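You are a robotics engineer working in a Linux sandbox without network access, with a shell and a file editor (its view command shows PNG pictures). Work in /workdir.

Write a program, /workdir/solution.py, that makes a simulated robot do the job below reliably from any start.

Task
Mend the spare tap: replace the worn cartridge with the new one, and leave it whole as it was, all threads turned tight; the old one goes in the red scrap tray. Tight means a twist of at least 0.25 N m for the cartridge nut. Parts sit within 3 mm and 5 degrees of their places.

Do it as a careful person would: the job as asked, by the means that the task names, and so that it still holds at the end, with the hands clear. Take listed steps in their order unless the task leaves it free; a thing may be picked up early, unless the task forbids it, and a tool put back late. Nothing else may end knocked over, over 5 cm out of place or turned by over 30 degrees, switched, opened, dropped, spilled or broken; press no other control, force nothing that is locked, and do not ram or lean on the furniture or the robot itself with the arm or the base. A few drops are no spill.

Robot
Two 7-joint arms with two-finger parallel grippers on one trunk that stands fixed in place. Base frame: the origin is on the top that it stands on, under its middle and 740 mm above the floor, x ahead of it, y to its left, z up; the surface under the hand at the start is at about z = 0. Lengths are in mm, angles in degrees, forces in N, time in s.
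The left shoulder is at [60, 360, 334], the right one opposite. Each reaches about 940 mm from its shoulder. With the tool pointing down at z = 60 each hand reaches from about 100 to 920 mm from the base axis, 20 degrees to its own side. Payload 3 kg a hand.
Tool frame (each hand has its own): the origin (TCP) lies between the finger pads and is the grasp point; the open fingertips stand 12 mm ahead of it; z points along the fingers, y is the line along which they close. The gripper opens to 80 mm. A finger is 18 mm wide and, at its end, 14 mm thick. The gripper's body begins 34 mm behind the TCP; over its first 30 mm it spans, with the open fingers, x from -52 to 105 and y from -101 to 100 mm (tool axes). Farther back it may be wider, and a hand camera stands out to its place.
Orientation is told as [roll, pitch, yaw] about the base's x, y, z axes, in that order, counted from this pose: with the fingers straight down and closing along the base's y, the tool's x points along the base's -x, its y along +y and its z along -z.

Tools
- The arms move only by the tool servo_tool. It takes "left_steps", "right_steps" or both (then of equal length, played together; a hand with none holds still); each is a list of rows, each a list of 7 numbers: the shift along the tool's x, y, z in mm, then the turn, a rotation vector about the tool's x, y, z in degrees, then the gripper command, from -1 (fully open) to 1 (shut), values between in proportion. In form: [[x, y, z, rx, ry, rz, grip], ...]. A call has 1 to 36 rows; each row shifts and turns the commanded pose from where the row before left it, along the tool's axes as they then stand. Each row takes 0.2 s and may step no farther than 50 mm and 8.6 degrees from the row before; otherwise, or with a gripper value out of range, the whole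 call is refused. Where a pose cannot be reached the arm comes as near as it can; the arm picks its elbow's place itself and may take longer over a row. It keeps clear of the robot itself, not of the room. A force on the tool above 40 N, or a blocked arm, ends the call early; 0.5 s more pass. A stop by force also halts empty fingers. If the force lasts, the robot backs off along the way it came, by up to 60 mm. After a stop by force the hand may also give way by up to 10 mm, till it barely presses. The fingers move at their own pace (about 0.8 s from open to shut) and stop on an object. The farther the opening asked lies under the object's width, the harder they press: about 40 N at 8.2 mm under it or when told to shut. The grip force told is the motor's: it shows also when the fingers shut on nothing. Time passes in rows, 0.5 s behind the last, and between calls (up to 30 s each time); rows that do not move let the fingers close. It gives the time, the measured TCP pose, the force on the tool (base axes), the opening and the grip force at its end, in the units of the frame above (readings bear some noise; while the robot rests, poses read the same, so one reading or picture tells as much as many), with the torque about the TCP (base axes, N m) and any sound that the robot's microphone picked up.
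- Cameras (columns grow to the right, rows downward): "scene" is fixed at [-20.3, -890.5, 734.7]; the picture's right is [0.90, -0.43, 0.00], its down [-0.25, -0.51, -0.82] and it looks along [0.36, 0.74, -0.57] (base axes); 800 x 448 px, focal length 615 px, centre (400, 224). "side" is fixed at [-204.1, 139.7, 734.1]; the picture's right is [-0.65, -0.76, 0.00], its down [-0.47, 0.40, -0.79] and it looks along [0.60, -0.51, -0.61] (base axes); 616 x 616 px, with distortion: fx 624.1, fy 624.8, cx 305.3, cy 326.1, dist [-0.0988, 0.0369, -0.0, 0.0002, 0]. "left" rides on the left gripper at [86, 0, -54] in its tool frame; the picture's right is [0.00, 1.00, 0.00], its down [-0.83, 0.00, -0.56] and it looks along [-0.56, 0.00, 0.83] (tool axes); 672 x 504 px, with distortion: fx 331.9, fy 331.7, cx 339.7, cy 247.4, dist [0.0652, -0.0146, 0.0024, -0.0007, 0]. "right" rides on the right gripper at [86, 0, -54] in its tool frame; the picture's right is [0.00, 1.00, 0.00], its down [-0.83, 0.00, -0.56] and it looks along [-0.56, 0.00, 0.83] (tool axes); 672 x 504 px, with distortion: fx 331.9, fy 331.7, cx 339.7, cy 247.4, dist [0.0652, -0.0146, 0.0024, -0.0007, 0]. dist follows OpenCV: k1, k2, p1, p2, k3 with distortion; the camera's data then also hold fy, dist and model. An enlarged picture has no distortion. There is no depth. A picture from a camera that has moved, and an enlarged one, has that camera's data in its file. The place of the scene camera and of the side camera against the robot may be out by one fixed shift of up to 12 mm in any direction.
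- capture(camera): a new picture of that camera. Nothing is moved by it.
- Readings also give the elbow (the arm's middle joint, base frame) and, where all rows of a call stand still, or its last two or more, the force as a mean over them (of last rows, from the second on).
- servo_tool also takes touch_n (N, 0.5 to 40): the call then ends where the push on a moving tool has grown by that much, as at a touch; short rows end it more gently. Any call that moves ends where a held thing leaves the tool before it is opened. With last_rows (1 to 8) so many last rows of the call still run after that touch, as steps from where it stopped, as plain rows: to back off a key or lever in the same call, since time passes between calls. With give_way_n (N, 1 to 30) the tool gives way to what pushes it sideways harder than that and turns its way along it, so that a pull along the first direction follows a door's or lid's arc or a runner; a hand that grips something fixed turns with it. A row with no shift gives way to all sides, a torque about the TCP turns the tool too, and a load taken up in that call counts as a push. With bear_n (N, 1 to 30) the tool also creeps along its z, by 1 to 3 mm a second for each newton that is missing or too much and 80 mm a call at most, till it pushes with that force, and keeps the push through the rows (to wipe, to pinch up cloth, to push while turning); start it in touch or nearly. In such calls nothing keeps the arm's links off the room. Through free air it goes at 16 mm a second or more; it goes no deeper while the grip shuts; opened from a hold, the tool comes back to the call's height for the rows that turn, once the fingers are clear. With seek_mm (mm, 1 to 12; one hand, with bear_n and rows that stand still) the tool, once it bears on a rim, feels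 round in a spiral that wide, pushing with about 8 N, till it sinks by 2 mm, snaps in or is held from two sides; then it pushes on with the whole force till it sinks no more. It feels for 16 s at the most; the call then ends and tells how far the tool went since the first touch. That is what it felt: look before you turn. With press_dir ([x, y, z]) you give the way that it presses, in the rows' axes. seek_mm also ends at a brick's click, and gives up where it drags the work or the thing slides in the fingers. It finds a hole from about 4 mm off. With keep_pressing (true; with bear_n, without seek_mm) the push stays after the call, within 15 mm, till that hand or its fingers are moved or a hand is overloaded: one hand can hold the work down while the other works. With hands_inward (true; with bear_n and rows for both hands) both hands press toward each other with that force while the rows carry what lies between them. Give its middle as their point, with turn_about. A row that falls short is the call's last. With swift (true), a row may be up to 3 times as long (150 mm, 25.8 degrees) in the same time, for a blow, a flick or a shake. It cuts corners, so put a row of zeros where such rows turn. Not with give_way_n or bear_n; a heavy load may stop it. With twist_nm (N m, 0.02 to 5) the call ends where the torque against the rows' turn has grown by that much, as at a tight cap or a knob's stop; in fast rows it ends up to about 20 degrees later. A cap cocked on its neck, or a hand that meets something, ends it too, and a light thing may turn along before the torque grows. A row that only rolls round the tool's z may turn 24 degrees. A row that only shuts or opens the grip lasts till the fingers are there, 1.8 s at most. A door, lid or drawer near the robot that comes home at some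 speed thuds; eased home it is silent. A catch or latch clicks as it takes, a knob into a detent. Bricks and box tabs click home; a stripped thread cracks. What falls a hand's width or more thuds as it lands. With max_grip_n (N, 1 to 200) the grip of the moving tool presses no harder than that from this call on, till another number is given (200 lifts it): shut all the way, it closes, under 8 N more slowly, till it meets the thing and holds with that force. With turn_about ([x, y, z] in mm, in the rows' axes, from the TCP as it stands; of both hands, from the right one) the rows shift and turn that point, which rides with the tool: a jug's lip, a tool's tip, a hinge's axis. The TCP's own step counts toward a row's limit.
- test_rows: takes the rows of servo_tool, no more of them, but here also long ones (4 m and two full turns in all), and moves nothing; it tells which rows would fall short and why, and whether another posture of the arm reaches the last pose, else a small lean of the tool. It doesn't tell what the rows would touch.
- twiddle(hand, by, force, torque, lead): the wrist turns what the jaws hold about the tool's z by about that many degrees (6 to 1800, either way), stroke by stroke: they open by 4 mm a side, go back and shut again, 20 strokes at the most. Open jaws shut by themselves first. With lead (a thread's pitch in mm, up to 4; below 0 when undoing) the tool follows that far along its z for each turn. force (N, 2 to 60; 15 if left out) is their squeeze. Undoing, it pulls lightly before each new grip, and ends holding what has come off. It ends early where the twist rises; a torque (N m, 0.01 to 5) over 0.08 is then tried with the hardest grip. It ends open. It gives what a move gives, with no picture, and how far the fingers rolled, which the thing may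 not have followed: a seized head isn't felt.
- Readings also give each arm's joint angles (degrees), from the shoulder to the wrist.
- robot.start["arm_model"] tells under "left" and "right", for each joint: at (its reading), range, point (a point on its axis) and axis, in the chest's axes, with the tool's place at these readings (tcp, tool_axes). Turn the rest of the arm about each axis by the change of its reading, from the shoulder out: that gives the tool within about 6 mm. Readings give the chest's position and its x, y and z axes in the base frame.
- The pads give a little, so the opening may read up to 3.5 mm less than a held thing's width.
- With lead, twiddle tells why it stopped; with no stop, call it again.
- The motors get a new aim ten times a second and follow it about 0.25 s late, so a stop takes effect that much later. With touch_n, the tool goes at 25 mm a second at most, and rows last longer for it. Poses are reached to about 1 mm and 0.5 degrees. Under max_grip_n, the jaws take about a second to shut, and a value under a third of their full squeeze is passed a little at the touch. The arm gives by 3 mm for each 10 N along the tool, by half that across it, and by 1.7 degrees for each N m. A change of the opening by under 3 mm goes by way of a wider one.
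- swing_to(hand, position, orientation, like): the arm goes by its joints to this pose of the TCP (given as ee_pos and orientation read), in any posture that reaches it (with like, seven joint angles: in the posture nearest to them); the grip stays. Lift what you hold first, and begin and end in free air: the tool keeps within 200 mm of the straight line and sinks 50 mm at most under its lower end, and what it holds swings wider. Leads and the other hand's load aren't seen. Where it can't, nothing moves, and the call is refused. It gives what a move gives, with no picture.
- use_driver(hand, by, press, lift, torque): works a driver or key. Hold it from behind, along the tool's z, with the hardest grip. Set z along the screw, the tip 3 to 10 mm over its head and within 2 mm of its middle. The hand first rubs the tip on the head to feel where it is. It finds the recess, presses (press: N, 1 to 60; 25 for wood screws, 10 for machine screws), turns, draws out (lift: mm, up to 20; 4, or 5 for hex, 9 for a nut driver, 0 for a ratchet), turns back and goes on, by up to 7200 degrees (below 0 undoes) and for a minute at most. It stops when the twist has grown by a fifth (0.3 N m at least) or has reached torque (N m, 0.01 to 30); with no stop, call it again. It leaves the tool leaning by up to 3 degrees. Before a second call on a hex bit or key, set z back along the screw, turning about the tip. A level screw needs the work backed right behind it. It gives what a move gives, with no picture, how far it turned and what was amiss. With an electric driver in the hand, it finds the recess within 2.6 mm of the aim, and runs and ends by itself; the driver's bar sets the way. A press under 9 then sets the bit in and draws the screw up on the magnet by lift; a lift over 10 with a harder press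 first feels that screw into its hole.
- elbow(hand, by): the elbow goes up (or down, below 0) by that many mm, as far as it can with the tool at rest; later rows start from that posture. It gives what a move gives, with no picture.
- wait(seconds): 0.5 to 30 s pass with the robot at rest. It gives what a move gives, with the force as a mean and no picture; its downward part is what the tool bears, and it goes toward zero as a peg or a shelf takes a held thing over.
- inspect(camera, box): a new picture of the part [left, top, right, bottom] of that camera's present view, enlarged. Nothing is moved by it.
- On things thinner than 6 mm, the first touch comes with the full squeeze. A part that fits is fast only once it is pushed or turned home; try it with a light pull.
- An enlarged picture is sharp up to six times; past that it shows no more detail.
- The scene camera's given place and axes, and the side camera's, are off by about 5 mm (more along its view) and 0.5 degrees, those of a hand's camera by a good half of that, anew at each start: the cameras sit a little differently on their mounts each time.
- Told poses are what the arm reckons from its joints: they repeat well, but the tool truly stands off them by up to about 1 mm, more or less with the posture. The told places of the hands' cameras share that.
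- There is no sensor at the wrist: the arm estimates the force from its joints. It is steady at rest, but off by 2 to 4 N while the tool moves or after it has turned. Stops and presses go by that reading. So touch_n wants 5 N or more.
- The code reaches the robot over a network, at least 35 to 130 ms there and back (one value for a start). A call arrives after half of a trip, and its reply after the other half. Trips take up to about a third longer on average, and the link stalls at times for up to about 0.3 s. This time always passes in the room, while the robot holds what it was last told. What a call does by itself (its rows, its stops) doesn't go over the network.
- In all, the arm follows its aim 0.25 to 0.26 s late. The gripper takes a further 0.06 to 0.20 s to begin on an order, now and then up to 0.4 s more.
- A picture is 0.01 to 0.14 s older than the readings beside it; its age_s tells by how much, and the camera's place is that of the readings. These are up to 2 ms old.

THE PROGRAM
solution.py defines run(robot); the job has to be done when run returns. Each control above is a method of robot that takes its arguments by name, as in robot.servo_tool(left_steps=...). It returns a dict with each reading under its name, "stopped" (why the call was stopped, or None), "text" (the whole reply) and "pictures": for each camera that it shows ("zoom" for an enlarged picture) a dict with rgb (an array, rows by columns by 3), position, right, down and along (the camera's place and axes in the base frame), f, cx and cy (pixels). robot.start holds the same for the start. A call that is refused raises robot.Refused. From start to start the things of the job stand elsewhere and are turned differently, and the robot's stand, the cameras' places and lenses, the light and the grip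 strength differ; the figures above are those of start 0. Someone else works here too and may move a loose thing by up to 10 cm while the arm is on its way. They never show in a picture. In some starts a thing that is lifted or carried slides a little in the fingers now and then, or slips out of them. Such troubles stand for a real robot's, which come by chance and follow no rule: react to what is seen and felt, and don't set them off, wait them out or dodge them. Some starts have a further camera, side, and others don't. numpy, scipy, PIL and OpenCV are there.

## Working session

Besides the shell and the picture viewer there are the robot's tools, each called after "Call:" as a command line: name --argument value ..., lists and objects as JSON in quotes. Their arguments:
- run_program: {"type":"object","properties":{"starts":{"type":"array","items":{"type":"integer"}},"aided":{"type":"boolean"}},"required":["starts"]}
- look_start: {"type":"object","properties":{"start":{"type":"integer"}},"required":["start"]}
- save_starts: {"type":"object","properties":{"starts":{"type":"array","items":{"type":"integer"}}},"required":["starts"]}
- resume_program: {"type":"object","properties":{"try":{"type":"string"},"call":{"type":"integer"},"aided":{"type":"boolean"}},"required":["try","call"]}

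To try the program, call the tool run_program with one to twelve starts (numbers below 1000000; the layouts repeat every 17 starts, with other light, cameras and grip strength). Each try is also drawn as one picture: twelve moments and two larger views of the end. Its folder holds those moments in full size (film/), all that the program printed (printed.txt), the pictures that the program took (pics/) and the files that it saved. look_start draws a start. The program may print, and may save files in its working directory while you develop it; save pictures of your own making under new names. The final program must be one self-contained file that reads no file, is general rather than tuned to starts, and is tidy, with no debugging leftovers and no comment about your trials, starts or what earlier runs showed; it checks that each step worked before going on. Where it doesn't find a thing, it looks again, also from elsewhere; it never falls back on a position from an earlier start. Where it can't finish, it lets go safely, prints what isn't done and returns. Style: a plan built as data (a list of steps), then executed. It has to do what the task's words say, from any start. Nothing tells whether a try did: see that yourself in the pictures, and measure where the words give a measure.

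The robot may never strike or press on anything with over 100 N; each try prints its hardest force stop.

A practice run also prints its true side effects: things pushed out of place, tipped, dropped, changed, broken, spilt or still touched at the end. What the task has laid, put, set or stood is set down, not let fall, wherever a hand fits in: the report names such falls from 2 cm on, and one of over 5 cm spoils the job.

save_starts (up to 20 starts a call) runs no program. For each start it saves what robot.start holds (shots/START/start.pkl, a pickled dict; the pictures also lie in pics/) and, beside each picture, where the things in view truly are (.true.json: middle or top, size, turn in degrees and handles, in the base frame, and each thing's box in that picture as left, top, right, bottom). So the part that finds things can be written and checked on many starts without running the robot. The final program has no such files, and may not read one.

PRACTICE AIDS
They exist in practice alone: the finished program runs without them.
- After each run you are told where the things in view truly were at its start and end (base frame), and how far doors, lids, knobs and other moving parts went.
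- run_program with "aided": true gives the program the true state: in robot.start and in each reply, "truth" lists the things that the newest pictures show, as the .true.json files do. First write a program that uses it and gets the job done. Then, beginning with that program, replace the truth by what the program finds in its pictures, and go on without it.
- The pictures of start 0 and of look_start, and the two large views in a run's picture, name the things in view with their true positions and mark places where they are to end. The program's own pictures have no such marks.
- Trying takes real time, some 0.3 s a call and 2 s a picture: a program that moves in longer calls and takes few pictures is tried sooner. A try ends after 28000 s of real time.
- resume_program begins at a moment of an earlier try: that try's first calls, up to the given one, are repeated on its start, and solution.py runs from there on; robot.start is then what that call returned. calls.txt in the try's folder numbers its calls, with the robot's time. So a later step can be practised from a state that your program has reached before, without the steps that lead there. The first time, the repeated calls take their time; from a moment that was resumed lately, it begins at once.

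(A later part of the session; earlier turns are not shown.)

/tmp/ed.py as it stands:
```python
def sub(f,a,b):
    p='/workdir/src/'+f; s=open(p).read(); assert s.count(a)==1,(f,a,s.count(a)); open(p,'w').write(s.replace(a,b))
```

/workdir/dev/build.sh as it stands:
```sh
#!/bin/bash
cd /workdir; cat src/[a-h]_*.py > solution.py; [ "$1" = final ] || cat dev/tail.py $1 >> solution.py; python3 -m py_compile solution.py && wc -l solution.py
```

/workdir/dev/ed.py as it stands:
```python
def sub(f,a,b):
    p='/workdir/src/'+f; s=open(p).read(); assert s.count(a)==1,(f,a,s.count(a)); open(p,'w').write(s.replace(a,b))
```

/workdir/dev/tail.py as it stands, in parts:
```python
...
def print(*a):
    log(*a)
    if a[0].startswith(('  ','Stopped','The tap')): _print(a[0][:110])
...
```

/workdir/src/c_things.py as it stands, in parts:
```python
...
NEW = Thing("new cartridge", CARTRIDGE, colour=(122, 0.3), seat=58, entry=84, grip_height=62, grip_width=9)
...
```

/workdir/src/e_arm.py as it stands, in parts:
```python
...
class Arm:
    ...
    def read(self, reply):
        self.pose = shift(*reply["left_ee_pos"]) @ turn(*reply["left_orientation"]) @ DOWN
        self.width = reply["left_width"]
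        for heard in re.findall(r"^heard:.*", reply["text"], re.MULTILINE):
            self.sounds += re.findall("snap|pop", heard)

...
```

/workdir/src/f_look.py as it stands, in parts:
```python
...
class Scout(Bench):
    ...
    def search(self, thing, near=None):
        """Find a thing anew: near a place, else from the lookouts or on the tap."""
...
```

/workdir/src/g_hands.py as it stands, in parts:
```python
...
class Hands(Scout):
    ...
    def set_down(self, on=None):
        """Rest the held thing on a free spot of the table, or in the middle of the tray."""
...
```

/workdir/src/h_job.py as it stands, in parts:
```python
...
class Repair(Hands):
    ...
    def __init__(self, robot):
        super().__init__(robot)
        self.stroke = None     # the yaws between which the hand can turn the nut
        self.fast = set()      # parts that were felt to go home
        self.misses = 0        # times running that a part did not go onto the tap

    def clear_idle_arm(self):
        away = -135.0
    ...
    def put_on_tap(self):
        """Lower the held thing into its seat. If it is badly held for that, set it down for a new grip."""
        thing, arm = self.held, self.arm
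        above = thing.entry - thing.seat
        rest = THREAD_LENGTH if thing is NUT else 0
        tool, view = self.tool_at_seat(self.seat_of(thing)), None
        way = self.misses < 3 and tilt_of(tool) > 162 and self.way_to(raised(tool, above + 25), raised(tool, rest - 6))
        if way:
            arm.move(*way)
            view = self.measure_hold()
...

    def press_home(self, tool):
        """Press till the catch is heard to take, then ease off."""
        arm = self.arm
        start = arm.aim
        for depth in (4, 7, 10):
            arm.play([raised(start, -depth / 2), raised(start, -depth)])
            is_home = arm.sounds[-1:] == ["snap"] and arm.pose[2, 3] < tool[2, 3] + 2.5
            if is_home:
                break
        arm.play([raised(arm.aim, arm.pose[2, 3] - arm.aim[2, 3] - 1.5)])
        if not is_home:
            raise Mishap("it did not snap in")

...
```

```bash
cd /workdir && cat > /tmp/e1.py <<'EOF'
exec(open('/workdir/dev/ed.py').read())
sub('h_job.py','''            self.misses = 0
            return self.set_down()
''','''            return self.take_anew()
''')
sub('h_job.py','''    def press_home(self, tool):''','''    def take_anew(self):
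        """Set the held thing down for a better grip; a cartridge's key is then looked for from all round."""
        thing, self.misses = self.held, 0
        self.set_down()
        if thing is NEW:
            self.search(thing, near=self.poses[thing][:3, 3])

    def press_home(self, tool):''')
sub('h_job.py','"""Lower the held thing into its seat. If it is badly held for that, set it down for a new grip."""','"""Lower the held thing into its seat, unless it is badly held for that."""')
EOF
python3 /tmp/e1.py; dev/build.sh; time python3 dev/t12.py runs/019_start16/v025*.pkl | sed -n '2,6p'
```

```text
1513 solution.py
[ 350.5 -222.    18.8    0.     0.1  -14. ] True
[ 365.6 -192.1   18.8    0.     0.1   -4. ] True
[ 353.  -222.6   21.8   -0.     8.1  -14. ] True
[ 203.6 -130.9   21.8    0.     8.1   26. ] True
[ 183.4  -87.    21.8    0.     8.1 -134. ] True
real	0m18.010s
user	0m18.094s
sys	0m0.074s
```

Call:
run_program --starts '[17,19,20,21,22,23,24,25,28,30,31,32]' --aided true

```text
start 17: the program ran to its end; ended at 738 s after 477 calls; force stops 0; side effects: none; picture: runs/020_start17/film.png
truly, at the start (base frame, mm): new cartridge middle [341.0, -270.0, 33.0], turned -85.0 degrees; tap dome middle [235.0, -300.0, 84.0], turned -90.0 degrees; spare tap lever middle [263.0, -300.0, 121.0], turned -90.0 degrees; red scrap tray top [340.0, -156.0, 4.0], turned 88.0 degrees; leaflet middle [562.0, -322.0, 133.0], turned -91.0 degrees; pink baby bottle middle [390.0, -651.0, 53.0], turned -105.0 degrees; blue baby bottle middle [300.0, -651.0, 53.0], turned -80.0 degrees; scrap tray middle [340.0, -156.0, 13.0], turned -92.0 degrees; yellow baby bottle middle [210.0, -651.0, 53.0], turned -70.0 degrees; teal baby t-shirt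 middle [439.0, 48.0, 25.0], its own corners (two of the hem, then the upper outer ends) [[490.0, 108.0, 6.0], [484.0, 83.0, 5.0], [523.0, 30.0, 9.0], [423.0, 86.0, 10.0]], the middle of its top edge [391.0, 42.0, 9.0], 29% lying open; laundry tray middle [355.0, 45.0, 18.0], turned -90.0 degrees
truly, at the end (base frame, mm): new cartridge middle [233.0, -301.0, 91.0], turned -88.0 degrees; tap dome middle [235.0, -300.0, 84.0], turned -176.0 degrees; spare tap lever middle [263.0, -300.0, 121.0], turned -90.0 degrees; worn cartridge middle [340.0, -156.0, 37.0], turned -90.0 degrees; red scrap tray top [340.0, -156.0, 4.0], turned 88.0 degrees; leaflet middle [562.0, -322.0, 133.0], turned -91.0 degrees; scrap tray middle [340.0, -156.0, 13.0], turned -92.0 degrees; teal baby t-shirt middle [439.0, 48.0, 25.0], its own corners (two of the hem, then the upper outer ends) [[490.0, 108.0, 6.0], [484.0, 83.0, 5.0], [523.0, 30.0, 9.0], [423.0, 86.0, 10.0]], the middle of its top edge [391.0, 42.0, 9.0], 29% lying open; laundry tray middle [355.0, 45.0, 18.0], turned -90.0 degrees; orange baby t-shirt middle [265.0, 59.0, 23.0], its own corners (two of the hem, then the upper outer ends) [[268.0, 44.0, 9.0], [275.0, 62.0, 5.0], [207.0, 119.0, 5.0], [345.0, 64.0, 5.0]], the middle of its top edge [253.0, -41.0, 6.0], 29% lying open
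    found new cartridge [386.5, -299.7, 0.0] yaw 65.6 tilt 0.0
  cartridge nut: it is not seen in its place
    found cartridge nut [414.8, -336.3, 0.0] yaw -0.0 tilt 0.0
The tap is mended.

start 19: the program ran to its end; ended at 640 s after 379 calls; force stops 5, the hardest at 40 N; side effects: none; picture: runs/020_start19/film.png
truly, at the start (base frame, mm): new cartridge middle [390.0, -227.0, 33.0], turned 108.0 degrees; tap dome middle [285.0, -200.0, 84.0], turned -90.0 degrees; spare tap lever middle [313.0, -200.0, 121.0], turned -90.0 degrees; red scrap tray top [418.0, -59.0, 4.0], turned 108.0 degrees; blue baby bottle middle [350.0, -551.0, 53.0], turned -80.0 degrees; pink baby bottle middle [440.0, -551.0, 53.0], turned -105.0 degrees; leaflet middle [611.0, -219.0, 133.0], turned -93.0 degrees; yellow baby bottle middle [260.0, -551.0, 53.0], turned -70.0 degrees; scrap tray middle [418.0, -59.0, 13.0], turned -72.0 degrees; bottle nipple middle [285.0, -651.0, 19.0], turned -90.0 degrees; teal baby t-shirt middle [489.0, 148.0, 25.0], its own corners (two of the hem, then the upper outer ends) [[540.0, 208.0, 6.0], [534.0, 183.0, 5.0], [573.0, 130.0, 9.0], [473.0, 186.0, 10.0]], the middle of its top edge [441.0, 142.0, 9.0], 29% lying open; pink bottle collar middle [190.0, -636.0, 10.0], turned -90.0 degrees; laundry tray middle [405.0, 145.0, 18.0], turned -90.0 degrees; bottle nipple middle [285.0, -726.0, 19.0], turned -90.0 degrees
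truly, at the end (base frame, mm): new cartridge middle [284.0, -200.0, 91.0], turned -90.0 degrees; tap dome middle [285.0, -200.0, 84.0], turned -14.0 degrees; spare tap lever middle [313.0, -200.0, 121.0], turned -91.0 degrees; worn cartridge middle [418.0, -56.0, 37.0], turned -90.0 degrees; red scrap tray top [418.0, -59.0, 4.0], turned 108.0 degrees; leaflet middle [611.0, -219.0, 133.0], turned -93.0 degrees; scrap tray middle [418.0, -59.0, 13.0], turned -72.0 degrees; teal baby t-shirt middle [489.0, 148.0, 25.0], its own corners (two of the hem, then the upper outer ends) [[540.0, 208.0, 6.0], [534.0, 183.0, 5.0], [573.0, 130.0, 9.0], [473.0, 186.0, 10.0]], the middle of its top edge [441.0, 142.0, 9.0], 29% lying open; laundry tray middle [405.0, 145.0, 18.0], turned -90.0 degrees; orange baby t-shirt middle [315.0, 159.0, 23.0], its own corners (two of the hem, then the upper outer ends) [[318.0, 144.0, 9.0], [325.0, 162.0, 5.0], [257.0, 219.0, 5.0], [395.0, 164.0, 5.0]], the middle of its top edge [303.0, 59.0, 6.0], 29% lying open
  lever: it is not seen in its place
    found lever [210.9, -78.4, 0.0] yaw -13.6 tilt 0.0
  dome: it is not seen in its place
    found dome [345.2, -318.6, 0.0] yaw 0.0 tilt 0.0
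  dome: it is not seen in its place
    found dome [345.4, -318.6, 0.0] yaw -0.0 tilt 0.0
  dome: it is not seen in its place
    found dome [345.3, -318.6, 0.0] yaw -0.0 tilt 0.0
  dome: it is not seen in its place
    found dome [345.1, -318.6, 0.0] yaw -0.0 tilt 0.0
  dome: it is not seen in its place
    found dome [345.1, -318.8, 0.0] yaw -0.0 tilt 0.0
The tap is mended.

start 20: the program ran to its end; ended at 617 s after 365 calls; force stops 2, the hardest at 40 N; side effects: none; picture: runs/020_start20/film.png
truly, at the start (base frame, mm): new cartridge middle [305.0, -112.0, 33.0], turned -67.0 degrees; tap dome middle [285.0, -250.0, 84.0], turned -90.0 degrees; spare tap lever middle [313.0, -250.0, 121.0], turned -90.0 degrees; red scrap tray top [403.0, -178.0, 4.0], turned 95.0 degrees; yellow baby bottle middle [260.0, -601.0, 53.0], turned -70.0 degrees; blue baby bottle middle [350.0, -601.0, 53.0], turned -80.0 degrees; pink baby bottle middle [440.0, -601.0, 53.0], turned -105.0 degrees; teal baby t-shirt middle [489.0, 98.0, 25.0], its own corners (two of the hem, then the upper outer ends) [[540.0, 158.0, 6.0], [534.0, 133.0, 5.0], [573.0, 80.0, 9.0], [473.0, 136.0, 10.0]], the middle of its top edge [441.0, 92.0, 9.0], 29% lying open; leaflet middle [592.0, -256.0, 133.0], turned -88.0 degrees; bottle nipple middle [285.0, -701.0, 19.0], turned -90.0 degrees; laundry tray middle [405.0, 95.0, 18.0], turned -90.0 degrees; pink bottle collar middle [190.0, -686.0, 10.0], turned -90.0 degrees; scrap tray middle [403.0, -178.0, 13.0], turned -85.0 degrees; orange baby t-shirt middle [315.0, 109.0, 23.0], its own corners (two of the hem, then the upper outer ends) [[318.0, 94.0, 9.0], [325.0, 112.0, 5.0], [257.0, 169.0, 5.0], [395.0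, 114.0, 5.0]], the middle of its top edge [303.0, 9.0, 6.0], 29% lying open; bottle nipple middle [285.0, -776.0, 19.0], turned -90.0 degrees
truly, at the end (base frame, mm): new cartridge middle [284.0, -250.0, 91.0], turned -90.0 degrees; tap dome middle [285.0, -250.0, 84.0], turned -124.0 degrees; spare tap lever middle [313.0, -250.0, 121.0], turned -90.0 degrees; worn cartridge middle [405.0, -179.0, 37.0], turned -93.0 degrees; red scrap tray top [403.0, -178.0, 4.0], turned 95.0 degrees; scrap tray middle [403.0, -178.0, 13.0], turned -85.0 degrees; leaflet middle [592.0, -256.0, 133.0], turned -88.0 degrees
  lever: it is not seen in its place
    found lever [194.5, -129.1, 0.0] yaw 0.2 tilt 0.0
  lever: it is not seen in its place
    found lever [194.4, -129.1, 0.0] yaw 0.2 tilt 0.0
  lever: it is not seen in its place
    found lever [194.5, -129.0, 0.0] yaw 0.2 tilt 0.0
  scrap tray: it is not seen in its place
    found scrap tray [406.0, -178.0, 0.0] yaw 5.0 tilt 0.0
The tap is mended.

start 21: the program ran to its end; ended at 496 s after 305 calls; force stops 1, the hardest at 40 N; side effects: none; picture: runs/020_start21/film.png
truly, at the start (base frame, mm): new cartridge middle [308.0, -289.0, 33.0], turned -57.0 degrees; tap dome middle [235.0, -200.0, 84.0], turned -90.0 degrees; spare tap lever middle [263.0, -200.0, 121.0], turned -90.0 degrees; red scrap tray top [294.0, -78.0, 4.0], turned -171.0 degrees; leaflet middle [487.0, -217.0, 133.0], turned -93.0 degrees; pink baby bottle middle [390.0, -551.0, 53.0], turned -105.0 degrees; blue baby bottle middle [300.0, -551.0, 53.0], turned -80.0 degrees; yellow baby bottle middle [210.0, -551.0, 53.0], turned -70.0 degrees; teal baby t-shirt middle [439.0, 148.0, 25.0], its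 own corners (two of the hem, then the upper outer ends) [[490.0, 208.0, 6.0], [484.0, 183.0, 5.0], [523.0, 130.0, 9.0], [423.0, 186.0, 10.0]], the middle of its top edge [391.0, 142.0, 9.0], 29% lying open; leaflet middle [574.0, -786.0, 133.0], turned -90.0 degrees; scrap tray middle [294.0, -78.0, 13.0], turned 9.0 degrees; bottle holder middle [350.0, -786.0, 18.0], turned -90.0 degrees
truly, at the end (base frame, mm): new cartridge middle [234.0, -200.0, 91.0], turned -90.0 degrees; tap dome middle [235.0, -200.0, 84.0], turned 177.0 degrees; spare tap lever middle [263.0, -200.0, 121.0], turned -90.0 degrees; worn cartridge middle [294.0, -77.0, 37.0], turned -90.0 degrees; red scrap tray top [294.0, -78.0, 4.0], turned -171.0 degrees; leaflet middle [487.0, -217.0, 133.0], turned -93.0 degrees; scrap tray middle [294.0, -78.0, 13.0], turned 9.0 degrees; teal baby t-shirt middle [439.0, 148.0, 25.0], its own corners (two of the hem, then the upper outer ends) [[490.0, 208.0, 6.0], [484.0, 183.0, 5.0], [523.0, 130.0, 9.0], [423.0, 186.0, 10.0]], the middle of its top edge [391.0, 142.0, 9.0], 29% lying open; laundry tray middle [355.0, 145.0, 18.0], turned -90.0 degrees; orange baby t-shirt middle [265.0, 159.0, 23.0], its own corners (two of the hem, then the upper outer ends) [[268.0, 144.0, 9.0], [275.0, 162.0, 5.0], [207.0, 219.0, 5.0], [345.0, 164.0, 5.0]], the middle of its top edge [253.0, 59.0, 6.0], 29% lying open
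The tap is mended.

start 22: the program ran to its end; ended at 535 s after 326 calls; force stops 2, the hardest at 40 N; side effects: none; picture: runs/020_start22/film.png
truly, at the start (base frame, mm): new cartridge middle [161.0, -209.0, 33.0], turned 78.0 degrees; tap dome middle [285.0, -200.0, 84.0], turned -90.0 degrees; spare tap lever middle [313.0, -200.0, 121.0], turned -90.0 degrees; red scrap tray top [277.0, -62.0, 4.0], turned 52.0 degrees; blue baby bottle middle [350.0, -551.0, 53.0], turned -80.0 degrees; pink baby bottle middle [440.0, -551.0, 53.0], turned -105.0 degrees; yellow baby bottle middle [260.0, -551.0, 53.0], turned -70.0 degrees; leaflet middle [609.0, -220.0, 133.0], turned -91.0 degrees; bottle nipple middle [285.0, -651.0, 19.0], turned -90.0 degrees; teal baby t-shirt middle [489.0, 148.0, 25.0], its own corners (two of the hem, then the upper outer ends) [[540.0, 208.0, 6.0], [534.0, 183.0, 5.0], [573.0, 130.0, 9.0], [473.0, 186.0, 10.0]], the middle of its top edge [441.0, 142.0, 9.0], 29% lying open; bottle nipple middle [285.0, -726.0, 19.0], turned -90.0 degrees; pink bottle collar middle [190.0, -636.0, 10.0], turned -90.0 degrees; laundry tray middle [405.0, 145.0, 18.0], turned -90.0 degrees; bottle holder middle [400.0, -786.0, 18.0], turned -90.0 degrees
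truly, at the end (base frame, mm): new cartridge middle [283.0, -200.0, 91.0], turned -91.0 degrees; tap dome middle [285.0, -200.0, 84.0], turned 155.0 degrees; spare tap lever middle [313.0, -200.0, 121.0], turned -89.0 degrees; worn cartridge middle [276.0, -59.0, 37.0], turned -90.0 degrees; red scrap tray top [277.0, -62.0, 4.0], turned 52.0 degrees; scrap tray middle [277.0, -62.0, 13.0], turned -128.0 degrees; leaflet middle [609.0, -220.0, 133.0], turned -91.0 degrees; orange baby t-shirt middle [315.0, 159.0, 23.0], its own corners (two of the hem, then the upper outer ends) [[318.0, 144.0, 9.0], [325.0, 162.0, 5.0], [257.0, 219.0, 5.0], [395.0, 164.0, 5.0]], the middle of its top edge [303.0, 59.0, 6.0], 29% lying open; laundry tray middle [405.0, 145.0, 18.0], turned -90.0 degrees
The tap is mended.

start 23: the program ran to its end; ended at 1420 s after 698 calls; force stops 0; side effects: none; picture: runs/020_start23/film.png
truly, at the start (base frame, mm): new cartridge middle [148.0, -74.0, 33.0], turned -3.0 degrees; tap dome middle [285.0, -200.0, 84.0], turned -90.0 degrees; spare tap lever middle [313.0, -200.0, 121.0], turned -90.0 degrees; red scrap tray top [285.0, -61.0, 4.0], turned -68.0 degrees; leaflet middle [541.0, -223.0, 133.0], turned -86.0 degrees; pink baby bottle middle [440.0, -551.0, 53.0], turned -105.0 degrees; blue baby bottle middle [350.0, -551.0, 53.0], turned -80.0 degrees; scrap tray middle [285.0, -61.0, 13.0], turned 112.0 degrees; teal baby t-shirt middle [489.0, 148.0, 25.0], its own corners (two of the hem, then the upper outer ends) [[540.0, 208.0, 6.0], [534.0, 183.0, 5.0], [573.0, 130.0, 9.0], [473.0, 186.0, 10.0]], the middle of its top edge [441.0, 142.0, 9.0], 29% lying open
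truly, at the end (base frame, mm): new cartridge middle [148.0, -74.0, 33.0], turned -3.0 degrees; cartridge nut middle [390.0, -65.0, 12.0], turned -38.0 degrees; tap dome middle [164.0, -169.0, 22.0], turned -90.0 degrees; spare tap lever middle [318.0, -316.0, 13.0], turned 80.0 degrees; worn cartridge middle [318.0, -46.0, 34.0], turned -66.0 degrees; red scrap tray top [287.0, -60.0, 4.0], turned -68.0 degrees; scrap tray middle [287.0, -60.0, 13.0], turned 112.0 degrees; orange baby t-shirt middle [315.0, 159.0, 23.0], its own corners (two of the hem, then the upper outer ends) [[318.0, 144.0, 9.0], [325.0, 162.0, 5.0], [257.0, 219.0, 5.0], [395.0, 164.0, 5.0]], the middle of its top edge [303.0, 59.0, 6.0], 29% lying open; laundry tray middle [405.0, 145.0, 18.0], turned -90.0 degrees; teal baby t-shirt middle [489.0, 148.0, 25.0], its own corners (two of the hem, then the upper outer ends) [[540.0, 208.0, 6.0], [534.0, 183.0, 5.0], [573.0, 130.0, 9.0], [473.0, 186.0, 10.0]], the middle of its top edge [441.0, 142.0, 9.0], 29% lying open; leaflet middle [541.0, -223.0, 133.0], turned -86.0 degrees
  worn cartridge: stopped in row 9 (left hand): the held thing left the tool; the commanded pose is now the me
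    found worn cartridge [295.0, -63.9, 19.7] yaw -12.7 tilt 65.9
  worn cartridge: it is not where it was expected
    found worn cartridge [295.1, -63.7, 19.9] yaw -12.9 tilt 65.9
  worn cartridge: it is not where it was expected
    found worn cartridge [295.0, -64.0, 19.9] yaw -13.2 tilt 66.0
  worn cartridge: it is not where it was expected
    found worn cartridge [295.1, -63.8, 19.8] yaw -12.8 tilt 65.8
  worn cartridge: it is not where it was expected
    found worn cartridge [295.0, -63.8, 20.1] yaw -13.0 tilt 65.9
  worn cartridge: it is not where it was expected
    found worn cartridge [295.0, -63.7, 20.1] yaw -13.1 tilt 65.9
  worn cartridge: it is not where it was expected
    found worn cartridge [295.0, -63.8, 19.7] yaw -12.8 tilt 65.8
  worn cartridge: it is not where it was expected
    found worn cartridge [295.1, -64.0, 19.7] yaw -13.3 tilt 66.0
  worn cartridge: it is not where it was expected
    found worn cartridge [295.1, -63.8, 20.0] yaw -13.3 tilt 65.8
  worn cartridge: it is not where it was expected
    found worn cartridge [295.1, -63.9, 19.9] yaw -13.4 tilt 65.9
  worn cartridge: it is not where it was expected
    found worn cartridge [295.1, -63.7, 19.8] yaw -13.1 tilt 65.9
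  worn cartridge: it is not where it was expected
    found worn cartridge [295.1, -63.8, 20.0] yaw -12.8 tilt 65.9
  worn cartridge: it is not where it was expected
    found worn cartridge [294.9, -63.8, 19.9] yaw -13.0 tilt 65.9
  worn cartridge: it is not where it was expected
    found worn cartridge [295.0, -63.8, 19.9] yaw -13.0 tilt 65.9
  worn cartridge: it is not where it was expected
    found worn cartridge [295.1, -63.8, 20.0] yaw -13.1 tilt 65.8
  worn cartridge: it is not where it was expected
Stopped: the worn cartridge could not be put in its place. Not done: put the worn cartridge in the scrap tray;

start 24: the program ran to its end; ended at 457 s after 294 calls; force stops 0; side effects: none; picture: runs/020_start24/film.png
truly, at the start (base frame, mm): new cartridge middle [123.0, -158.0, 33.0], turned -46.0 degrees; tap dome middle [285.0, -300.0, 84.0], turned -90.0 degrees; spare tap lever middle [313.0, -300.0, 121.0], turned -90.0 degrees; red scrap tray top [368.0, -181.0, 4.0], turned 35.0 degrees; teal baby t-shirt middle [489.0, 48.0, 25.0], its own corners (two of the hem, then the upper outer ends) [[540.0, 108.0, 6.0], [534.0, 83.0, 5.0], [573.0, 30.0, 9.0], [473.0, 86.0, 10.0]], the middle of its top edge [441.0, 42.0, 9.0], 29% lying open; leaflet middle [609.0, -333.0, 133.0], turned -88.0 degrees; scrap tray middle [368.0, -181.0, 13.0], turned -145.0 degrees; pink baby bottle middle [440.0, -651.0, 53.0], turned -105.0 degrees; laundry tray middle [405.0, 45.0, 18.0], turned -90.0 degrees; blue baby bottle middle [350.0, -651.0, 53.0], turned -80.0 degrees; orange baby t-shirt middle [315.0, 59.0, 23.0], its own corners (two of the hem, then the upper outer ends) [[318.0, 44.0, 9.0], [325.0, 62.0, 5.0], [257.0, 119.0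, 5.0], [395.0, 64.0, 5.0]], the middle of its top edge [303.0, -41.0, 6.0], 29% lying open; yellow baby bottle middle [260.0, -651.0, 53.0], turned -70.0 degrees
truly, at the end (base frame, mm): new cartridge middle [284.0, -300.0, 91.0], turned -90.0 degrees; tap dome middle [285.0, -300.0, 84.0], turned 151.0 degrees; spare tap lever middle [313.0, -300.0, 121.0], turned -90.0 degrees; worn cartridge middle [369.0, -181.0, 37.0], turned -90.0 degrees; red scrap tray top [368.0, -181.0, 4.0], turned 35.0 degrees; scrap tray middle [368.0, -181.0, 13.0], turned -145.0 degrees; leaflet middle [609.0, -333.0, 133.0], turned -88.0 degrees
The tap is mended.

start 25: the program ran to its end; ended at 574 s after 338 calls; force stops 0; side effects: none; picture: runs/020_start25/film.png
truly, at the start (base frame, mm): new cartridge middle [223.0, -35.0, 33.0], turned 61.0 degrees; tap dome middle [285.0, -200.0, 84.0], turned -90.0 degrees; spare tap lever middle [313.0, -200.0, 121.0], turned -90.0 degrees; red scrap tray top [393.0, -86.0, 4.0], turned -62.0 degrees; blue baby bottle middle [350.0, -551.0, 53.0], turned -80.0 degrees; pink baby bottle middle [440.0, -551.0, 53.0], turned -105.0 degrees; yellow baby bottle middle [260.0, -551.0, 53.0], turned -70.0 degrees; leaflet middle [597.0, -230.0, 133.0], turned -92.0 degrees; scrap tray middle [393.0, -86.0, 13.0], turned 118.0 degrees; bottle nipple middle [285.0, -651.0, 19.0], turned -90.0 degrees; teal baby t-shirt middle [489.0, 148.0, 25.0], its own corners (two of the hem, then the upper outer ends) [[540.0, 208.0, 6.0], [534.0, 183.0, 5.0], [573.0, 130.0, 9.0], [473.0, 186.0, 10.0]], the middle of its top edge [441.0, 142.0, 9.0], 29% lying open
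truly, at the end (base frame, mm): new cartridge middle [284.0, -200.0, 91.0], turned -91.0 degrees; tap dome middle [285.0, -200.0, 84.0], turned 81.0 degrees; spare tap lever middle [313.0, -200.0, 121.0], turned -89.0 degrees; worn cartridge middle [393.0, -85.0, 37.0], turned -90.0 degrees; red scrap tray top [393.0, -86.0, 4.0], turned -62.0 degrees; leaflet middle [597.0, -230.0, 133.0], turned -92.0 degrees; scrap tray middle [393.0, -86.0, 13.0], turned 118.0 degrees; teal baby t-shirt middle [489.0, 148.0, 25.0], its own corners (two of the hem, then the upper outer ends) [[540.0, 208.0, 6.0], [534.0, 183.0, 5.0], [573.0, 130.0, 9.0], [473.0, 186.0, 10.0]], the middle of its top edge [441.0, 142.0, 9.0], 29% lying open; laundry tray middle [405.0, 145.0, 18.0], turned -90.0 degrees
  cartridge nut: it is not where it was expected
    found cartridge nut [219.4, -317.5, 0.0] yaw -0.0 tilt 0.0
The tap is mended.

start 28: the program ran to its end; ended at 495 s after 301 calls; force stops 0; side effects: none; picture: runs/020_start28/film.png
truly, at the start (base frame, mm): new cartridge middle [114.0, -159.0, 33.0], turned 123.0 degrees; tap dome middle [235.0, -200.0, 84.0], turned -90.0 degrees; spare tap lever middle [263.0, -200.0, 121.0], turned -90.0 degrees; red scrap tray top [277.0, -49.0, 4.0], turned 97.0 degrees; pink baby bottle middle [390.0, -551.0, 53.0], turned -105.0 degrees; blue baby bottle middle [300.0, -551.0, 53.0], turned -80.0 degrees; leaflet middle [559.0, -229.0, 133.0], turned -89.0 degrees; teal baby t-shirt middle [439.0, 148.0, 25.0], its own corners (two of the hem, then the upper outer ends) [[490.0, 208.0, 6.0], [484.0, 183.0, 5.0], [523.0, 130.0, 9.0], [423.0, 186.0, 10.0]], the middle of its top edge [391.0, 142.0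, 9.0], 29% lying open; yellow baby bottle middle [210.0, -551.0, 53.0], turned -70.0 degrees; laundry tray middle [355.0, 145.0, 18.0], turned -90.0 degrees; leaflet middle [574.0, -786.0, 133.0], turned -90.0 degrees; bottle nipple middle [235.0, -651.0, 19.0], turned -90.0 degrees; scrap tray middle [277.0, -49.0, 13.0], turned -83.0 degrees; orange baby t-shirt middle [265.0, 159.0, 23.0], its own corners (two of the hem, then the upper outer ends) [[268.0, 144.0, 9.0], [275.0, 162.0, 5.0], [207.0, 219.0, 5.0], [345.0, 164.0, 5.0]], the middle of its top edge [253.0, 59.0, 6.0], 29% lying open; bottle nipple middle [235.0, -726.0, 19.0], turned -90.0 degrees; bottle holder middle [350.0, -786.0, 18.0], turned -90.0 degrees
truly, at the end (base frame, mm): new cartridge middle [234.0, -200.0, 91.0], turned -90.0 degrees; tap dome middle [235.0, -200.0, 84.0], turned 177.0 degrees; spare tap lever middle [263.0, -200.0, 121.0], turned -89.0 degrees; worn cartridge middle [276.0, -47.0, 37.0], turned -86.0 degrees; red scrap tray top [277.0, -49.0, 4.0], turned 97.0 degrees; scrap tray middle [277.0, -49.0, 13.0], turned -83.0 degrees; leaflet middle [559.0, -229.0, 133.0], turned -89.0 degrees; orange baby t-shirt middle [265.0, 159.0, 23.0], its own corners (two of the hem, then the upper outer ends) [[268.0, 144.0, 9.0], [275.0, 162.0, 5.0], [207.0, 219.0, 5.0], [345.0, 164.0, 5.0]], the middle of its top edge [253.0, 59.0, 6.0], 29% lying open; laundry tray middle [355.0, 145.0, 18.0], turned -90.0 degrees; teal baby t-shirt middle [439.0, 148.0, 25.0], its own corners (two of the hem, then the upper outer ends) [[490.0, 208.0, 6.0], [484.0, 183.0, 5.0], [523.0, 130.0, 9.0], [423.0, 186.0, 10.0]], the middle of its top edge [391.0, 142.0, 9.0], 29% lying open
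The tap is mended.

start 30: the program ran to its end; ended at 500 s after 265 calls; force stops 0; side effects: none; picture: runs/020_start30/film.png
truly, at the start (base frame, mm): new cartridge middle [131.0, -156.0, 33.0], turned -28.0 degrees; tap dome middle [185.0, -250.0, 84.0], turned -90.0 degrees; spare tap lever middle [213.0, -250.0, 121.0], turned -90.0 degrees; red scrap tray top [244.0, -107.0, 4.0], turned 75.0 degrees; pink baby bottle middle [340.0, -601.0, 53.0], turned -105.0 degrees; leaflet middle [454.0, -254.0, 133.0], turned -88.0 degrees; teal baby t-shirt middle [389.0, 98.0, 25.0], its own corners (two of the hem, then the upper outer ends) [[440.0, 158.0, 6.0], [434.0, 133.0, 5.0], [473.0, 80.0, 9.0], [373.0, 136.0, 10.0]], the middle of its top edge [341.0, 92.0, 9.0], 29% lying open; leaflet middle [524.0, -836.0, 133.0], turned -90.0 degrees; laundry tray middle [305.0, 95.0, 18.0], turned -90.0 degrees
truly, at the end (base frame, mm): new cartridge middle [131.0, -156.0, 33.0], turned -28.0 degrees; cartridge nut middle [185.0, -250.0, 92.0], turned -51.0 degrees; tap dome middle [290.0, -339.0, 22.0], turned -130.0 degrees; spare tap lever middle [135.0, -98.0, 13.0], turned -120.0 degrees; worn cartridge middle [184.0, -250.0, 91.0], turned -90.0 degrees; red scrap tray top [244.0, -107.0, 4.0], turned 75.0 degrees; scrap tray middle [244.0, -107.0, 13.0], turned -105.0 degrees; leaflet middle [454.0, -254.0, 133.0], turned -88.0 degrees; orange baby t-shirt middle [215.0, 108.0, 23.0], its own corners (two of the hem, then the upper outer ends) [[218.0, 94.0, 9.0], [225.0, 112.0, 5.0], [157.0, 169.0, 5.0], [295.0, 114.0, 5.0]], the middle of its top edge [203.0, 9.0, 6.0], 29% lying open; laundry tray middle [305.0,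 95.0, 18.0], turned -90.0 degrees; pink baby bottle middle [340.0, -601.0, 53.0], turned -105.0 degrees; teal baby t-shirt middle [389.0, 98.0, 25.0], its own corners (two of the hem, then the upper outer ends) [[440.0, 158.0, 6.0], [434.0, 133.0, 5.0], [473.0, 80.0, 9.0], [373.0, 136.0, 10.0]], the middle of its top edge [341.0, 92.0, 9.0], 29% lying open
  cartridge nut: the arm finds no way to a place for it
  cartridge nut: the arm finds no way to a place for it
  cartridge nut: the arm finds no way to a place for it
  cartridge nut: the arm finds no way to a place for it
  cartridge nut: the arm finds no way to a place for it
  cartridge nut: the arm finds no way to a place for it
  cartridge nut: the arm finds no way to a place for it
  cartridge nut: the arm finds no way to a place for it
  cartridge nut: the arm finds no way to a place for it
  cartridge nut: the arm finds no way to a place for it
  cartridge nut: the arm finds no way to a place for it
  cartridge nut: the arm finds no way to a place for it
  cartridge nut: the arm finds no way to a place for it
  cartridge nut: the arm finds no way to a place for it
  cartridge nut: the arm finds no way to a place for it
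  cartridge nut: the arm finds no way to a place for it
Stopped: the cartridge nut could not be put in its place. Not done: unscrew the cartridge nut; put the worn ca

start 31: the program ran to its end; ended at 502 s after 312 calls; force stops 0; side effects: none; picture: runs/020_start31/film.png
truly, at the start (base frame, mm): new cartridge middle [228.0, -294.0, 33.0], turned -90.0 degrees; tap dome middle [285.0, -200.0, 84.0], turned -90.0 degrees; spare tap lever middle [313.0, -200.0, 121.0], turned -90.0 degrees; red scrap tray top [389.0, -123.0, 4.0], turned 98.0 degrees; leaflet middle [615.0, -230.0, 133.0], turned -88.0 degrees; blue baby bottle middle [350.0, -551.0, 53.0], turned -80.0 degrees; pink baby bottle middle [440.0, -551.0, 53.0], turned -105.0 degrees; scrap tray middle [389.0, -123.0, 13.0], turned -82.0 degrees; yellow baby bottle middle [260.0, -551.0, 53.0], turned -70.0 degrees; teal baby t-shirt middle [489.0, 148.0, 25.0], its own corners (two of the hem, then the upper outer ends) [[540.0, 208.0, 6.0], [534.0, 183.0, 5.0], [573.0, 130.0, 9.0], [473.0, 186.0, 10.0]], the middle of its top edge [441.0, 142.0, 9.0], 29% lying open; bottle nipple middle [285.0, -651.0, 19.0], turned -90.0 degrees; laundry tray middle [405.0, 145.0, 18.0], turned -90.0 degrees; pink bottle collar middle [190.0, -636.0, 10.0], turned -90.0 degrees; bottle nipple middle [285.0, -726.0, 19.0], turned -90.0 degrees; orange baby t-shirt middle [315.0, 159.0, 23.0], its own corners (two of the hem, then the upper outer ends) [[318.0, 144.0, 9.0], [325.0, 162.0, 5.0], [257.0, 219.0, 5.0], [395.0, 164.0, 5.0]], the middle of its top edge [303.0, 59.0, 6.0], 29% lying open
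truly, at the end (base frame, mm): new cartridge middle [284.0, -200.0, 91.0], turned -91.0 degrees; tap dome middle [285.0, -200.0, 84.0], turned -39.0 degrees; spare tap lever middle [313.0, -200.0, 121.0], turned -90.0 degrees; worn cartridge middle [390.0, -122.0, 37.0], turned -90.0 degrees; red scrap tray top [389.0, -123.0, 4.0], turned 98.0 degrees; leaflet middle [615.0, -230.0, 133.0], turned -88.0 degrees; scrap tray middle [389.0, -123.0, 13.0], turned -82.0 degrees
The tap is mended.

start 32: the program ran to its end; ended at 543 s after 317 calls; force stops 1, the hardest at 40 N; side effects: none; picture: runs/020_start32/film.png
truly, at the start (base frame, mm): new cartridge middle [87.0, -161.0, 33.0], turned -161.0 degrees; tap dome middle [235.0, -250.0, 84.0], turned -90.0 degrees; spare tap lever middle [263.0, -250.0, 121.0], turned -90.0 degrees; red scrap tray top [298.0, -115.0, 4.0], turned -108.0 degrees; teal baby t-shirt middle [439.0, 98.0, 25.0], its own corners (two of the hem, then the upper outer ends) [[490.0, 158.0, 6.0], [484.0, 133.0, 5.0], [523.0, 80.0, 9.0], [423.0, 136.0, 10.0]], the middle of its top edge [391.0, 92.0, 9.0], 29% lying open; leaflet middle [549.0, -270.0, 133.0], turned -89.0 degrees; blue baby bottle middle [300.0, -601.0, 53.0], turned -80.0 degrees; pink baby bottle middle [390.0, -601.0, 53.0], turned -105.0 degrees; yellow baby bottle middle [210.0, -601.0, 53.0], turned -70.0 degrees; laundry tray middle [355.0, 95.0, 18.0], turned -90.0 degrees; scrap tray middle [298.0, -115.0, 13.0], turned 72.0 degrees
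truly, at the end (base frame, mm): new cartridge middle [234.0, -250.0, 91.0], turned -89.0 degrees; tap dome middle [235.0, -250.0, 84.0], turned 137.0 degrees; spare tap lever middle [263.0, -250.0, 121.0], turned -90.0 degrees; worn cartridge middle [299.0, -115.0, 37.0], turned -90.0 degrees; red scrap tray top [298.0, -115.0, 4.0], turned -108.0 degrees; scrap tray middle [298.0, -115.0, 13.0], turned 72.0 degrees; leaflet middle [549.0, -270.0, 133.0], turned -89.0 degrees; teal baby t-shirt middle [439.0, 98.0, 25.0], its own corners (two of the hem, then the upper outer ends) [[490.0, 158.0, 6.0], [484.0, 133.0, 5.0], [523.0, 80.0, 9.0], [423.0, 136.0, 10.0]], the middle of its top edge [391.0, 92.0, 9.0], 29% lying open; laundry tray middle [355.0, 95.0, 18.0], turned -90.0 degrees; orange baby t-shirt middle [265.0, 109.0, 23.0], its own corners (two of the hem, then the upper outer ends) [[268.0, 94.0, 9.0], [275.0, 112.0, 5.0], [207.0, 169.0, 5.0], [345.0, 114.0, 5.0]], the middle of its top edge [253.0, 9.0, 6.0], 29% lying open
The tap is mended.
```

```bash
cd /workdir; for r in runs/020*; do grep -n "stopped" $r/log.txt | grep -v "changed by as much\|torque grew" | sed "s#^#${r#runs/020_} #" | cut -c1-290; done
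```

```text
start19 309:      . screw_down put_on_tap 11 {'twist_nm': 0.55} [284.8, -199.3, 93.7] [0.3, 0.0, -42.4] lag [-0.4, -0.4, 0.7] F [-0.0, -2.0, 1.0] Tz 0.1 w 48.7 31.6 ['clock: 495.5', 'stopped in row 3 (left hand): the force on the tool passed its limit at 40 N (the readings']
start19 314:      . screw_down put_on_tap 11 {'twist_nm': 0.55} [284.1, -200.2, 93.9] [-0.1, 0.2, -162.2] lag [-1.1, -1.3, 0.9] F [2.0, -1.0, -5.0] Tz -0.25 w 48.6 31.4 ['clock: 502.9', 'stopped in row 9 (left hand): the force on the tool passed its limit at 40 N (the readings']
start19 319:      . screw_down put_on_tap 11 {'twist_nm': 0.55} [285.8, -199.7, 91.6] [-0.1, 0.0, -167.2] lag [0.6, -0.8, -1.4] F [5.0, -1.0, -2.0] Tz -0.36 w 48.4 31.0 ['clock: 511.0', 'stopped in row 9 (left hand): the force on the tool passed its limit at 40 N (the readings']
start19 324:      . screw_down put_on_tap 11 {'twist_nm': 0.55} [285.9, -200.6, 91.4] [0.0, 0.0, 130.2] lag [0.7, -1.7, -1.6] F [1.0, 0.0, -4.0] Tz -0.17 w 48.9 31.8 ['clock: 520.6', 'stopped in row 11 (left hand): the force on the tool passed its limit at 40 N (the reading']
start19 329:      . screw_down put_on_tap 11 {'twist_nm': 0.55} [285.2, -199.9, 93.2] [0.0, -0.1, -38.7] lag [0.0, -1.0, 0.2] F [1.0, 1.0, 0.0] Tz 0.04 w 48.3 31.7 ['clock: 528.0', 'stopped in row 3 (left hand): the force on the tool passed its limit at 40 N (the readings']
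start20 299:      . screw_down put_on_tap 11 {'twist_nm': 0.55} [285.3, -249.8, 92.4] [0.0, 0.3, -169.0] lag [0.3, -0.4, -0.6] F [-3.0, -2.0, 4.0] Tz 0.16 w 48.6 32.9 ['clock: 488.5', 'stopped in row 9 (left hand): the force on the tool passed its limit at 40 N (the readings']
start20 309:      . screw_down put_on_tap 11 {'twist_nm': 0.55} [284.1, -248.8, 91.8] [0.1, 0.2, 134.6] lag [-0.9, 0.6, -1.2] F [-3.0, -2.0, 3.0] Tz -0.03 w 48.6 32.6 ['clock: 504.5', 'stopped in row 11 (left hand): the force on the tool passed its limit at 40 N (the reading']
start21 264:      . screw_down put_on_tap 11 {'twist_nm': 0.55} [232.9, -199.8, 92.1] [-0.1, 0.9, 170.4] lag [-2.2, -0.3, -0.9] F [1.0, -7.0, -1.0] Tz 0.35 w 48.5 28.9 ['clock: 398.6', 'stopped in row 10 (left hand): the force on the tool passed its limit at 40 N (the reading']
start22 268:      . screw_down put_on_tap 11 {'twist_nm': 0.55} [286.2, -199.7, 92.4] [0.2, 0.0, -44.9] lag [0.9, 0.9, -0.6] F [-0.0, -0.0, 0.0] Tz 0.21 w 48.6 32.7 ['clock: 410.6', 'stopped in row 3 (left hand): the force on the tool passed its limit at 40 N (the readings']
start22 283:      . screw_down put_on_tap 11 {'twist_nm': 0.55} [286.2, -200.2, 92.2] [0.0, -0.2, -44.0] lag [0.9, 0.4, -0.8] F [-2.0, -1.0, 0.0] Tz 0.14 w 48.3 31.4 ['clock: 429.4', 'stopped in row 3 (left hand): the force on the tool passed its limit at 40 N (the readings']
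start23 169:      . move go_to_first 9  [284.2, -56.6, 106.2] [-0.1, 0.0, -86.3] lag [-0.8, 143.4, -57.8] F [2.0, 0.0, 0.0] Tz -0.05 w 0.0 25.0 ['clock: 276.9', 'stopped in row 9 (left hand): the held thing left the tool; the commanded pose is now the ']
start23 170:  worn cartridge: stopped in row 9 (left hand): the held thing left the tool; the commanded pose is now the measured one
start32 275:      . screw_down put_on_tap 11 {'twist_nm': 0.55} [235.0, -249.8, 92.1] [0.0, 0.1, -59.6] lag [-0.4, -0.4, -0.9] F [-4.0, -1.0, 1.0] Tz 0.28 w 48.8 33.6 ['clock: 434.9', 'stopped in row 4 (left hand): the force on the tool passed its limit at 40 N (the readings']
```

```bash
cd /workdir && for s in 17 19 20 21 22 24 25 28 31 32; do echo -n "$s $(grep -m1 -o 'stroke.*' runs/020_start$s/log.txt) "; grep "screw_down put_on_tap" runs/020_start$s/log.txt | tail -9 | python3 -c "
import sys,re
for l in sys.stdin:
    m=re.search(r'\} \[(.*?)\] \[(.*?)\].*Tz (\S+) w (\S+) (\S+)',l); print('(%s z%s T%s%s)'%(m[2].split(', ')[2],m[1].split(', ')[2],m[3],' F' if 'limit' in l else ' S' if 'stopped' in l else ''),end=' ')
print(m[5])"; done; sed -n '255,266p' runs/020_start21/log.txt | cut -c1-200; grep -n "^ *[0-9]*:* *39[0-9]\.\|^ *[0-9]*:* *38[0-9]\." runs/020_start21/calls.txt | cut -c1-80
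```

```text
17 stroke [-206. -116.] (153.6 z95.2 T-0.04) (153.9 z95.3 T0.01) (154.0 z94.2 T0.01) (153.9 z94.0 T-0.08) (153.9 z93.6 T-0.12) (153.9 z93.4 T0.12) (-139.4 z92.5 T0.03 S) (-124.8 z92.6 T-0.3 S) (-125.7 z93.1 T0.01 S) 40.9
19 stroke [-254.  -34.] (106.2 z93.1 T-0.06) (-42.4 z93.7 T0.1 F) (-162.2 z93.9 T-0.25 F) (-167.2 z91.6 T-0.36 F) (130.2 z91.4 T-0.17 F) (-38.7 z93.2 T0.04 F) (-41.7 z92.3 T-0.25 S) (-37.3 z93.0 T-0.11 S) (-36.4 z92.3 T0.11 S) 31.8
20 stroke [-264.  -44.] (96.0 z95.2 T0.03) (96.2 z94.5 T0.18) (96.4 z92.9 T0.24) (-169.0 z92.4 T0.16 F) (-58.4 z92.5 T0.01 S) (134.6 z91.8 T-0.03 F) (-83.7 z91.8 T-0.29 S) (-62.0 z92.9 T0.02 S) (-62.5 z91.7 T-0.15 S) 30.5
21 stroke [-247.  -27.] (112.4 z97.8 T0.04) (112.1 z96.5 T0.31) (112.3 z95.5 T0.16) (112.6 z94.3 T0.2) (113.3 z93.0 T0.47) (170.4 z92.1 T0.35 F) (-36.4 z92.6 T-0.07 S) (-59.2 z92.8 T0.1 S) (-39.8 z91.9 T-0.3 S) 30.1
22 stroke [-255.  -35.] (105.2 z94.0 T-0.01) (105.9 z93.2 T0.14) (-44.9 z92.4 T0.21 F) (-49.4 z92.0 T0.0 S) (-72.7 z92.1 T-0.41 S) (-44.0 z92.2 T0.14 F) (-51.0 z93.0 T-0.23 S) (-45.0 z92.5 T-0.01 S) (-50.5 z91.8 T-0.19 S) 32.6
24 stroke [-275.  -55.] (84.8 z98.7 T0.14) (85.1 z96.3 T0.13) (84.9 z95.7 T-0.08) (85.1 z94.5 T0.09) (95.5 z93.0 T-0.07 S) (-103.9 z92.5 T0.08 S) (-61.5 z91.3 T0.29 S) 24.1
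25 stroke [-255.  -35.] (105.4 z97.4 T0.34) (105.2 z96.5 T0.05) (105.1 z95.2 T0.28) (105.0 z94.3 T0.03) (107.3 z93.0 T-0.23 S) (-39.1 z92.5 T0.18 S) (-63.1 z92.1 T0.18 S) 29.7
28 stroke [-247.  -27.] (112.7 z97.8 T0.17) (112.6 z96.5 T-0.04) (112.4 z95.3 T-0.05) (112.5 z94.2 T0.16) (113.5 z92.9 T0.61) (-30.6 z92.9 T0.17 S) (-60.1 z92.8 T0.33 S) 36.5
31 stroke [-255.  -35.] (105.2 z97.9 T0.24) (105.1 z96.9 T0.18) (105.4 z95.3 T0.24) (105.4 z94.8 T-0.05) (107.0 z93.2 T-0.25 S) (-64.3 z92.1 T0.14 S) (-38.5 z93.7 T-0.54 S) 43.7
32 stroke [-258.  -38.] (102.3 z96.1 T0.21) (102.4 z94.9 T0.38) (102.1 z93.4 T0.2) (-106.4 z92.9 T0.07 S) (-99.0 z92.2 T0.16 S) (-59.6 z92.1 T0.28 F) (-57.2 z92.8 T0.18 S) (-127.6 z91.8 T0.26 S) (-80.1 z92.0 T-0.01 S) 32.2
      . regrip_nut screw_down 13  [235.6, -198.9, 94.4] [-0.2, 0.2, -27.2] lag [0.5, 0.6, 0.3] F [0.0, -2.0, -1.0] Tz 0.08 w 61.0 0.0 ['clock: 381.9']
      . move regrip_nut 1  [235.1, -199.0, 94.3] [-0.1, 0.2, -27.7] lag [-0.0, 0.5, 0.2] F [-0.0, -2.0, 0.0] Tz 0.01 w 61.0 0.0 ['clock: 382.8']
      . regrip_nut screw_down 1  [235.1, -199.0, 94.3] [-0.1, 0.2, -27.7] lag [-0.0, 0.4, 0.2] F [0.0, -2.0, -0.0] Tz 0.03 w 61.0 0.2 ['clock: 383.6']
      . fingers shut_on 1  [234.9, -200.1, 94.1] [0.1, 0.1, -27.2] lag [-0.2, -0.6, -0.0] F [-2.0, -4.0, 0.0] Tz 0.13 w 48.8 30.0 ['clock: 385.4']
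      . screw_down put_on_tap 11 {'twist_nm': 0.55} [234.3, -199.0, 93.0] [0.0, 0.2, 113.3] lag [-0.8, 0.5, -1.1] F [-1.0, -2.0, 1.0] Tz 0.47 w 48.1 28.0 ['clock: 388.4']
      . regrip_nut screw_down 13  [235.4, -199.6, 93.1] [-0.3, 0.0, -26.8] lag [0.3, -0.1, 0.2] F [2.0, -1.0, 2.0] Tz 0.07 w 61.0 0.0 ['clock: 391.8']
      . move regrip_nut 1  [235.5, -199.6, 93.2] [-0.2, -0.1, -27.4] lag [0.4, -0.1, 0.2] F [2.0, -0.0, 1.0] Tz 0.17 w 61.0 0.0 ['clock: 392.6']
      . regrip_nut screw_down 1  [235.5, -199.6, 93.1] [-0.2, -0.1, -27.4] lag [0.3, -0.1, 0.1] F [2.0, -0.0, 1.0] Tz 0.17 w 61.0 0.0 ['clock: 393.5']
      . fingers shut_on 1  [235.0, -200.5, 93.3] [0.0, 0.0, -27.2] lag [-0.1, -1.0, 0.3] F [2.0, -3.0, 0.0] Tz 0.36 w 48.5 30.0 ['clock: 395.2']
      . screw_down put_on_tap 11 {'twist_nm': 0.55} [232.9, -199.8, 92.1] [-0.1, 0.9, 170.4] lag [-2.2, -0.3, -0.9] F [1.0, -7.0, -1.0] Tz 0.35 w 48.5 28.9 ['clock: 398.6', 'stopped in row 10 (left ha
      . regrip_nut screw_down 11  [236.4, -199.6, 93.0] [-0.2, 0.1, -27.7] lag [3.5, 0.2, 0.9] F [0.0, 1.0, 0.0] Tz -0.19 w 61.4 0.1 ['clock: 401.7']
      . move regrip_nut 1  [236.1, -199.7, 93.0] [-0.2, 0.1, -28.3] lag [1.0, -0.2, 0.0] F [2.0, -0.0, 1.0] Tz -0.13 w 61.4 0.1 ['clock: 402.6']
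227:227 381.9 s servo_tool
228:228 382.8 s servo_tool
229:229 383.6 s servo_tool
230:230 385.4 s servo_tool
231:231 388.4 s servo_tool
232:232 391.8 s servo_tool
233:233 392.6 s servo_tool
234:234 393.5 s servo_tool
235:235 395.2 s servo_tool
236:236 398.6 s servo_tool
```

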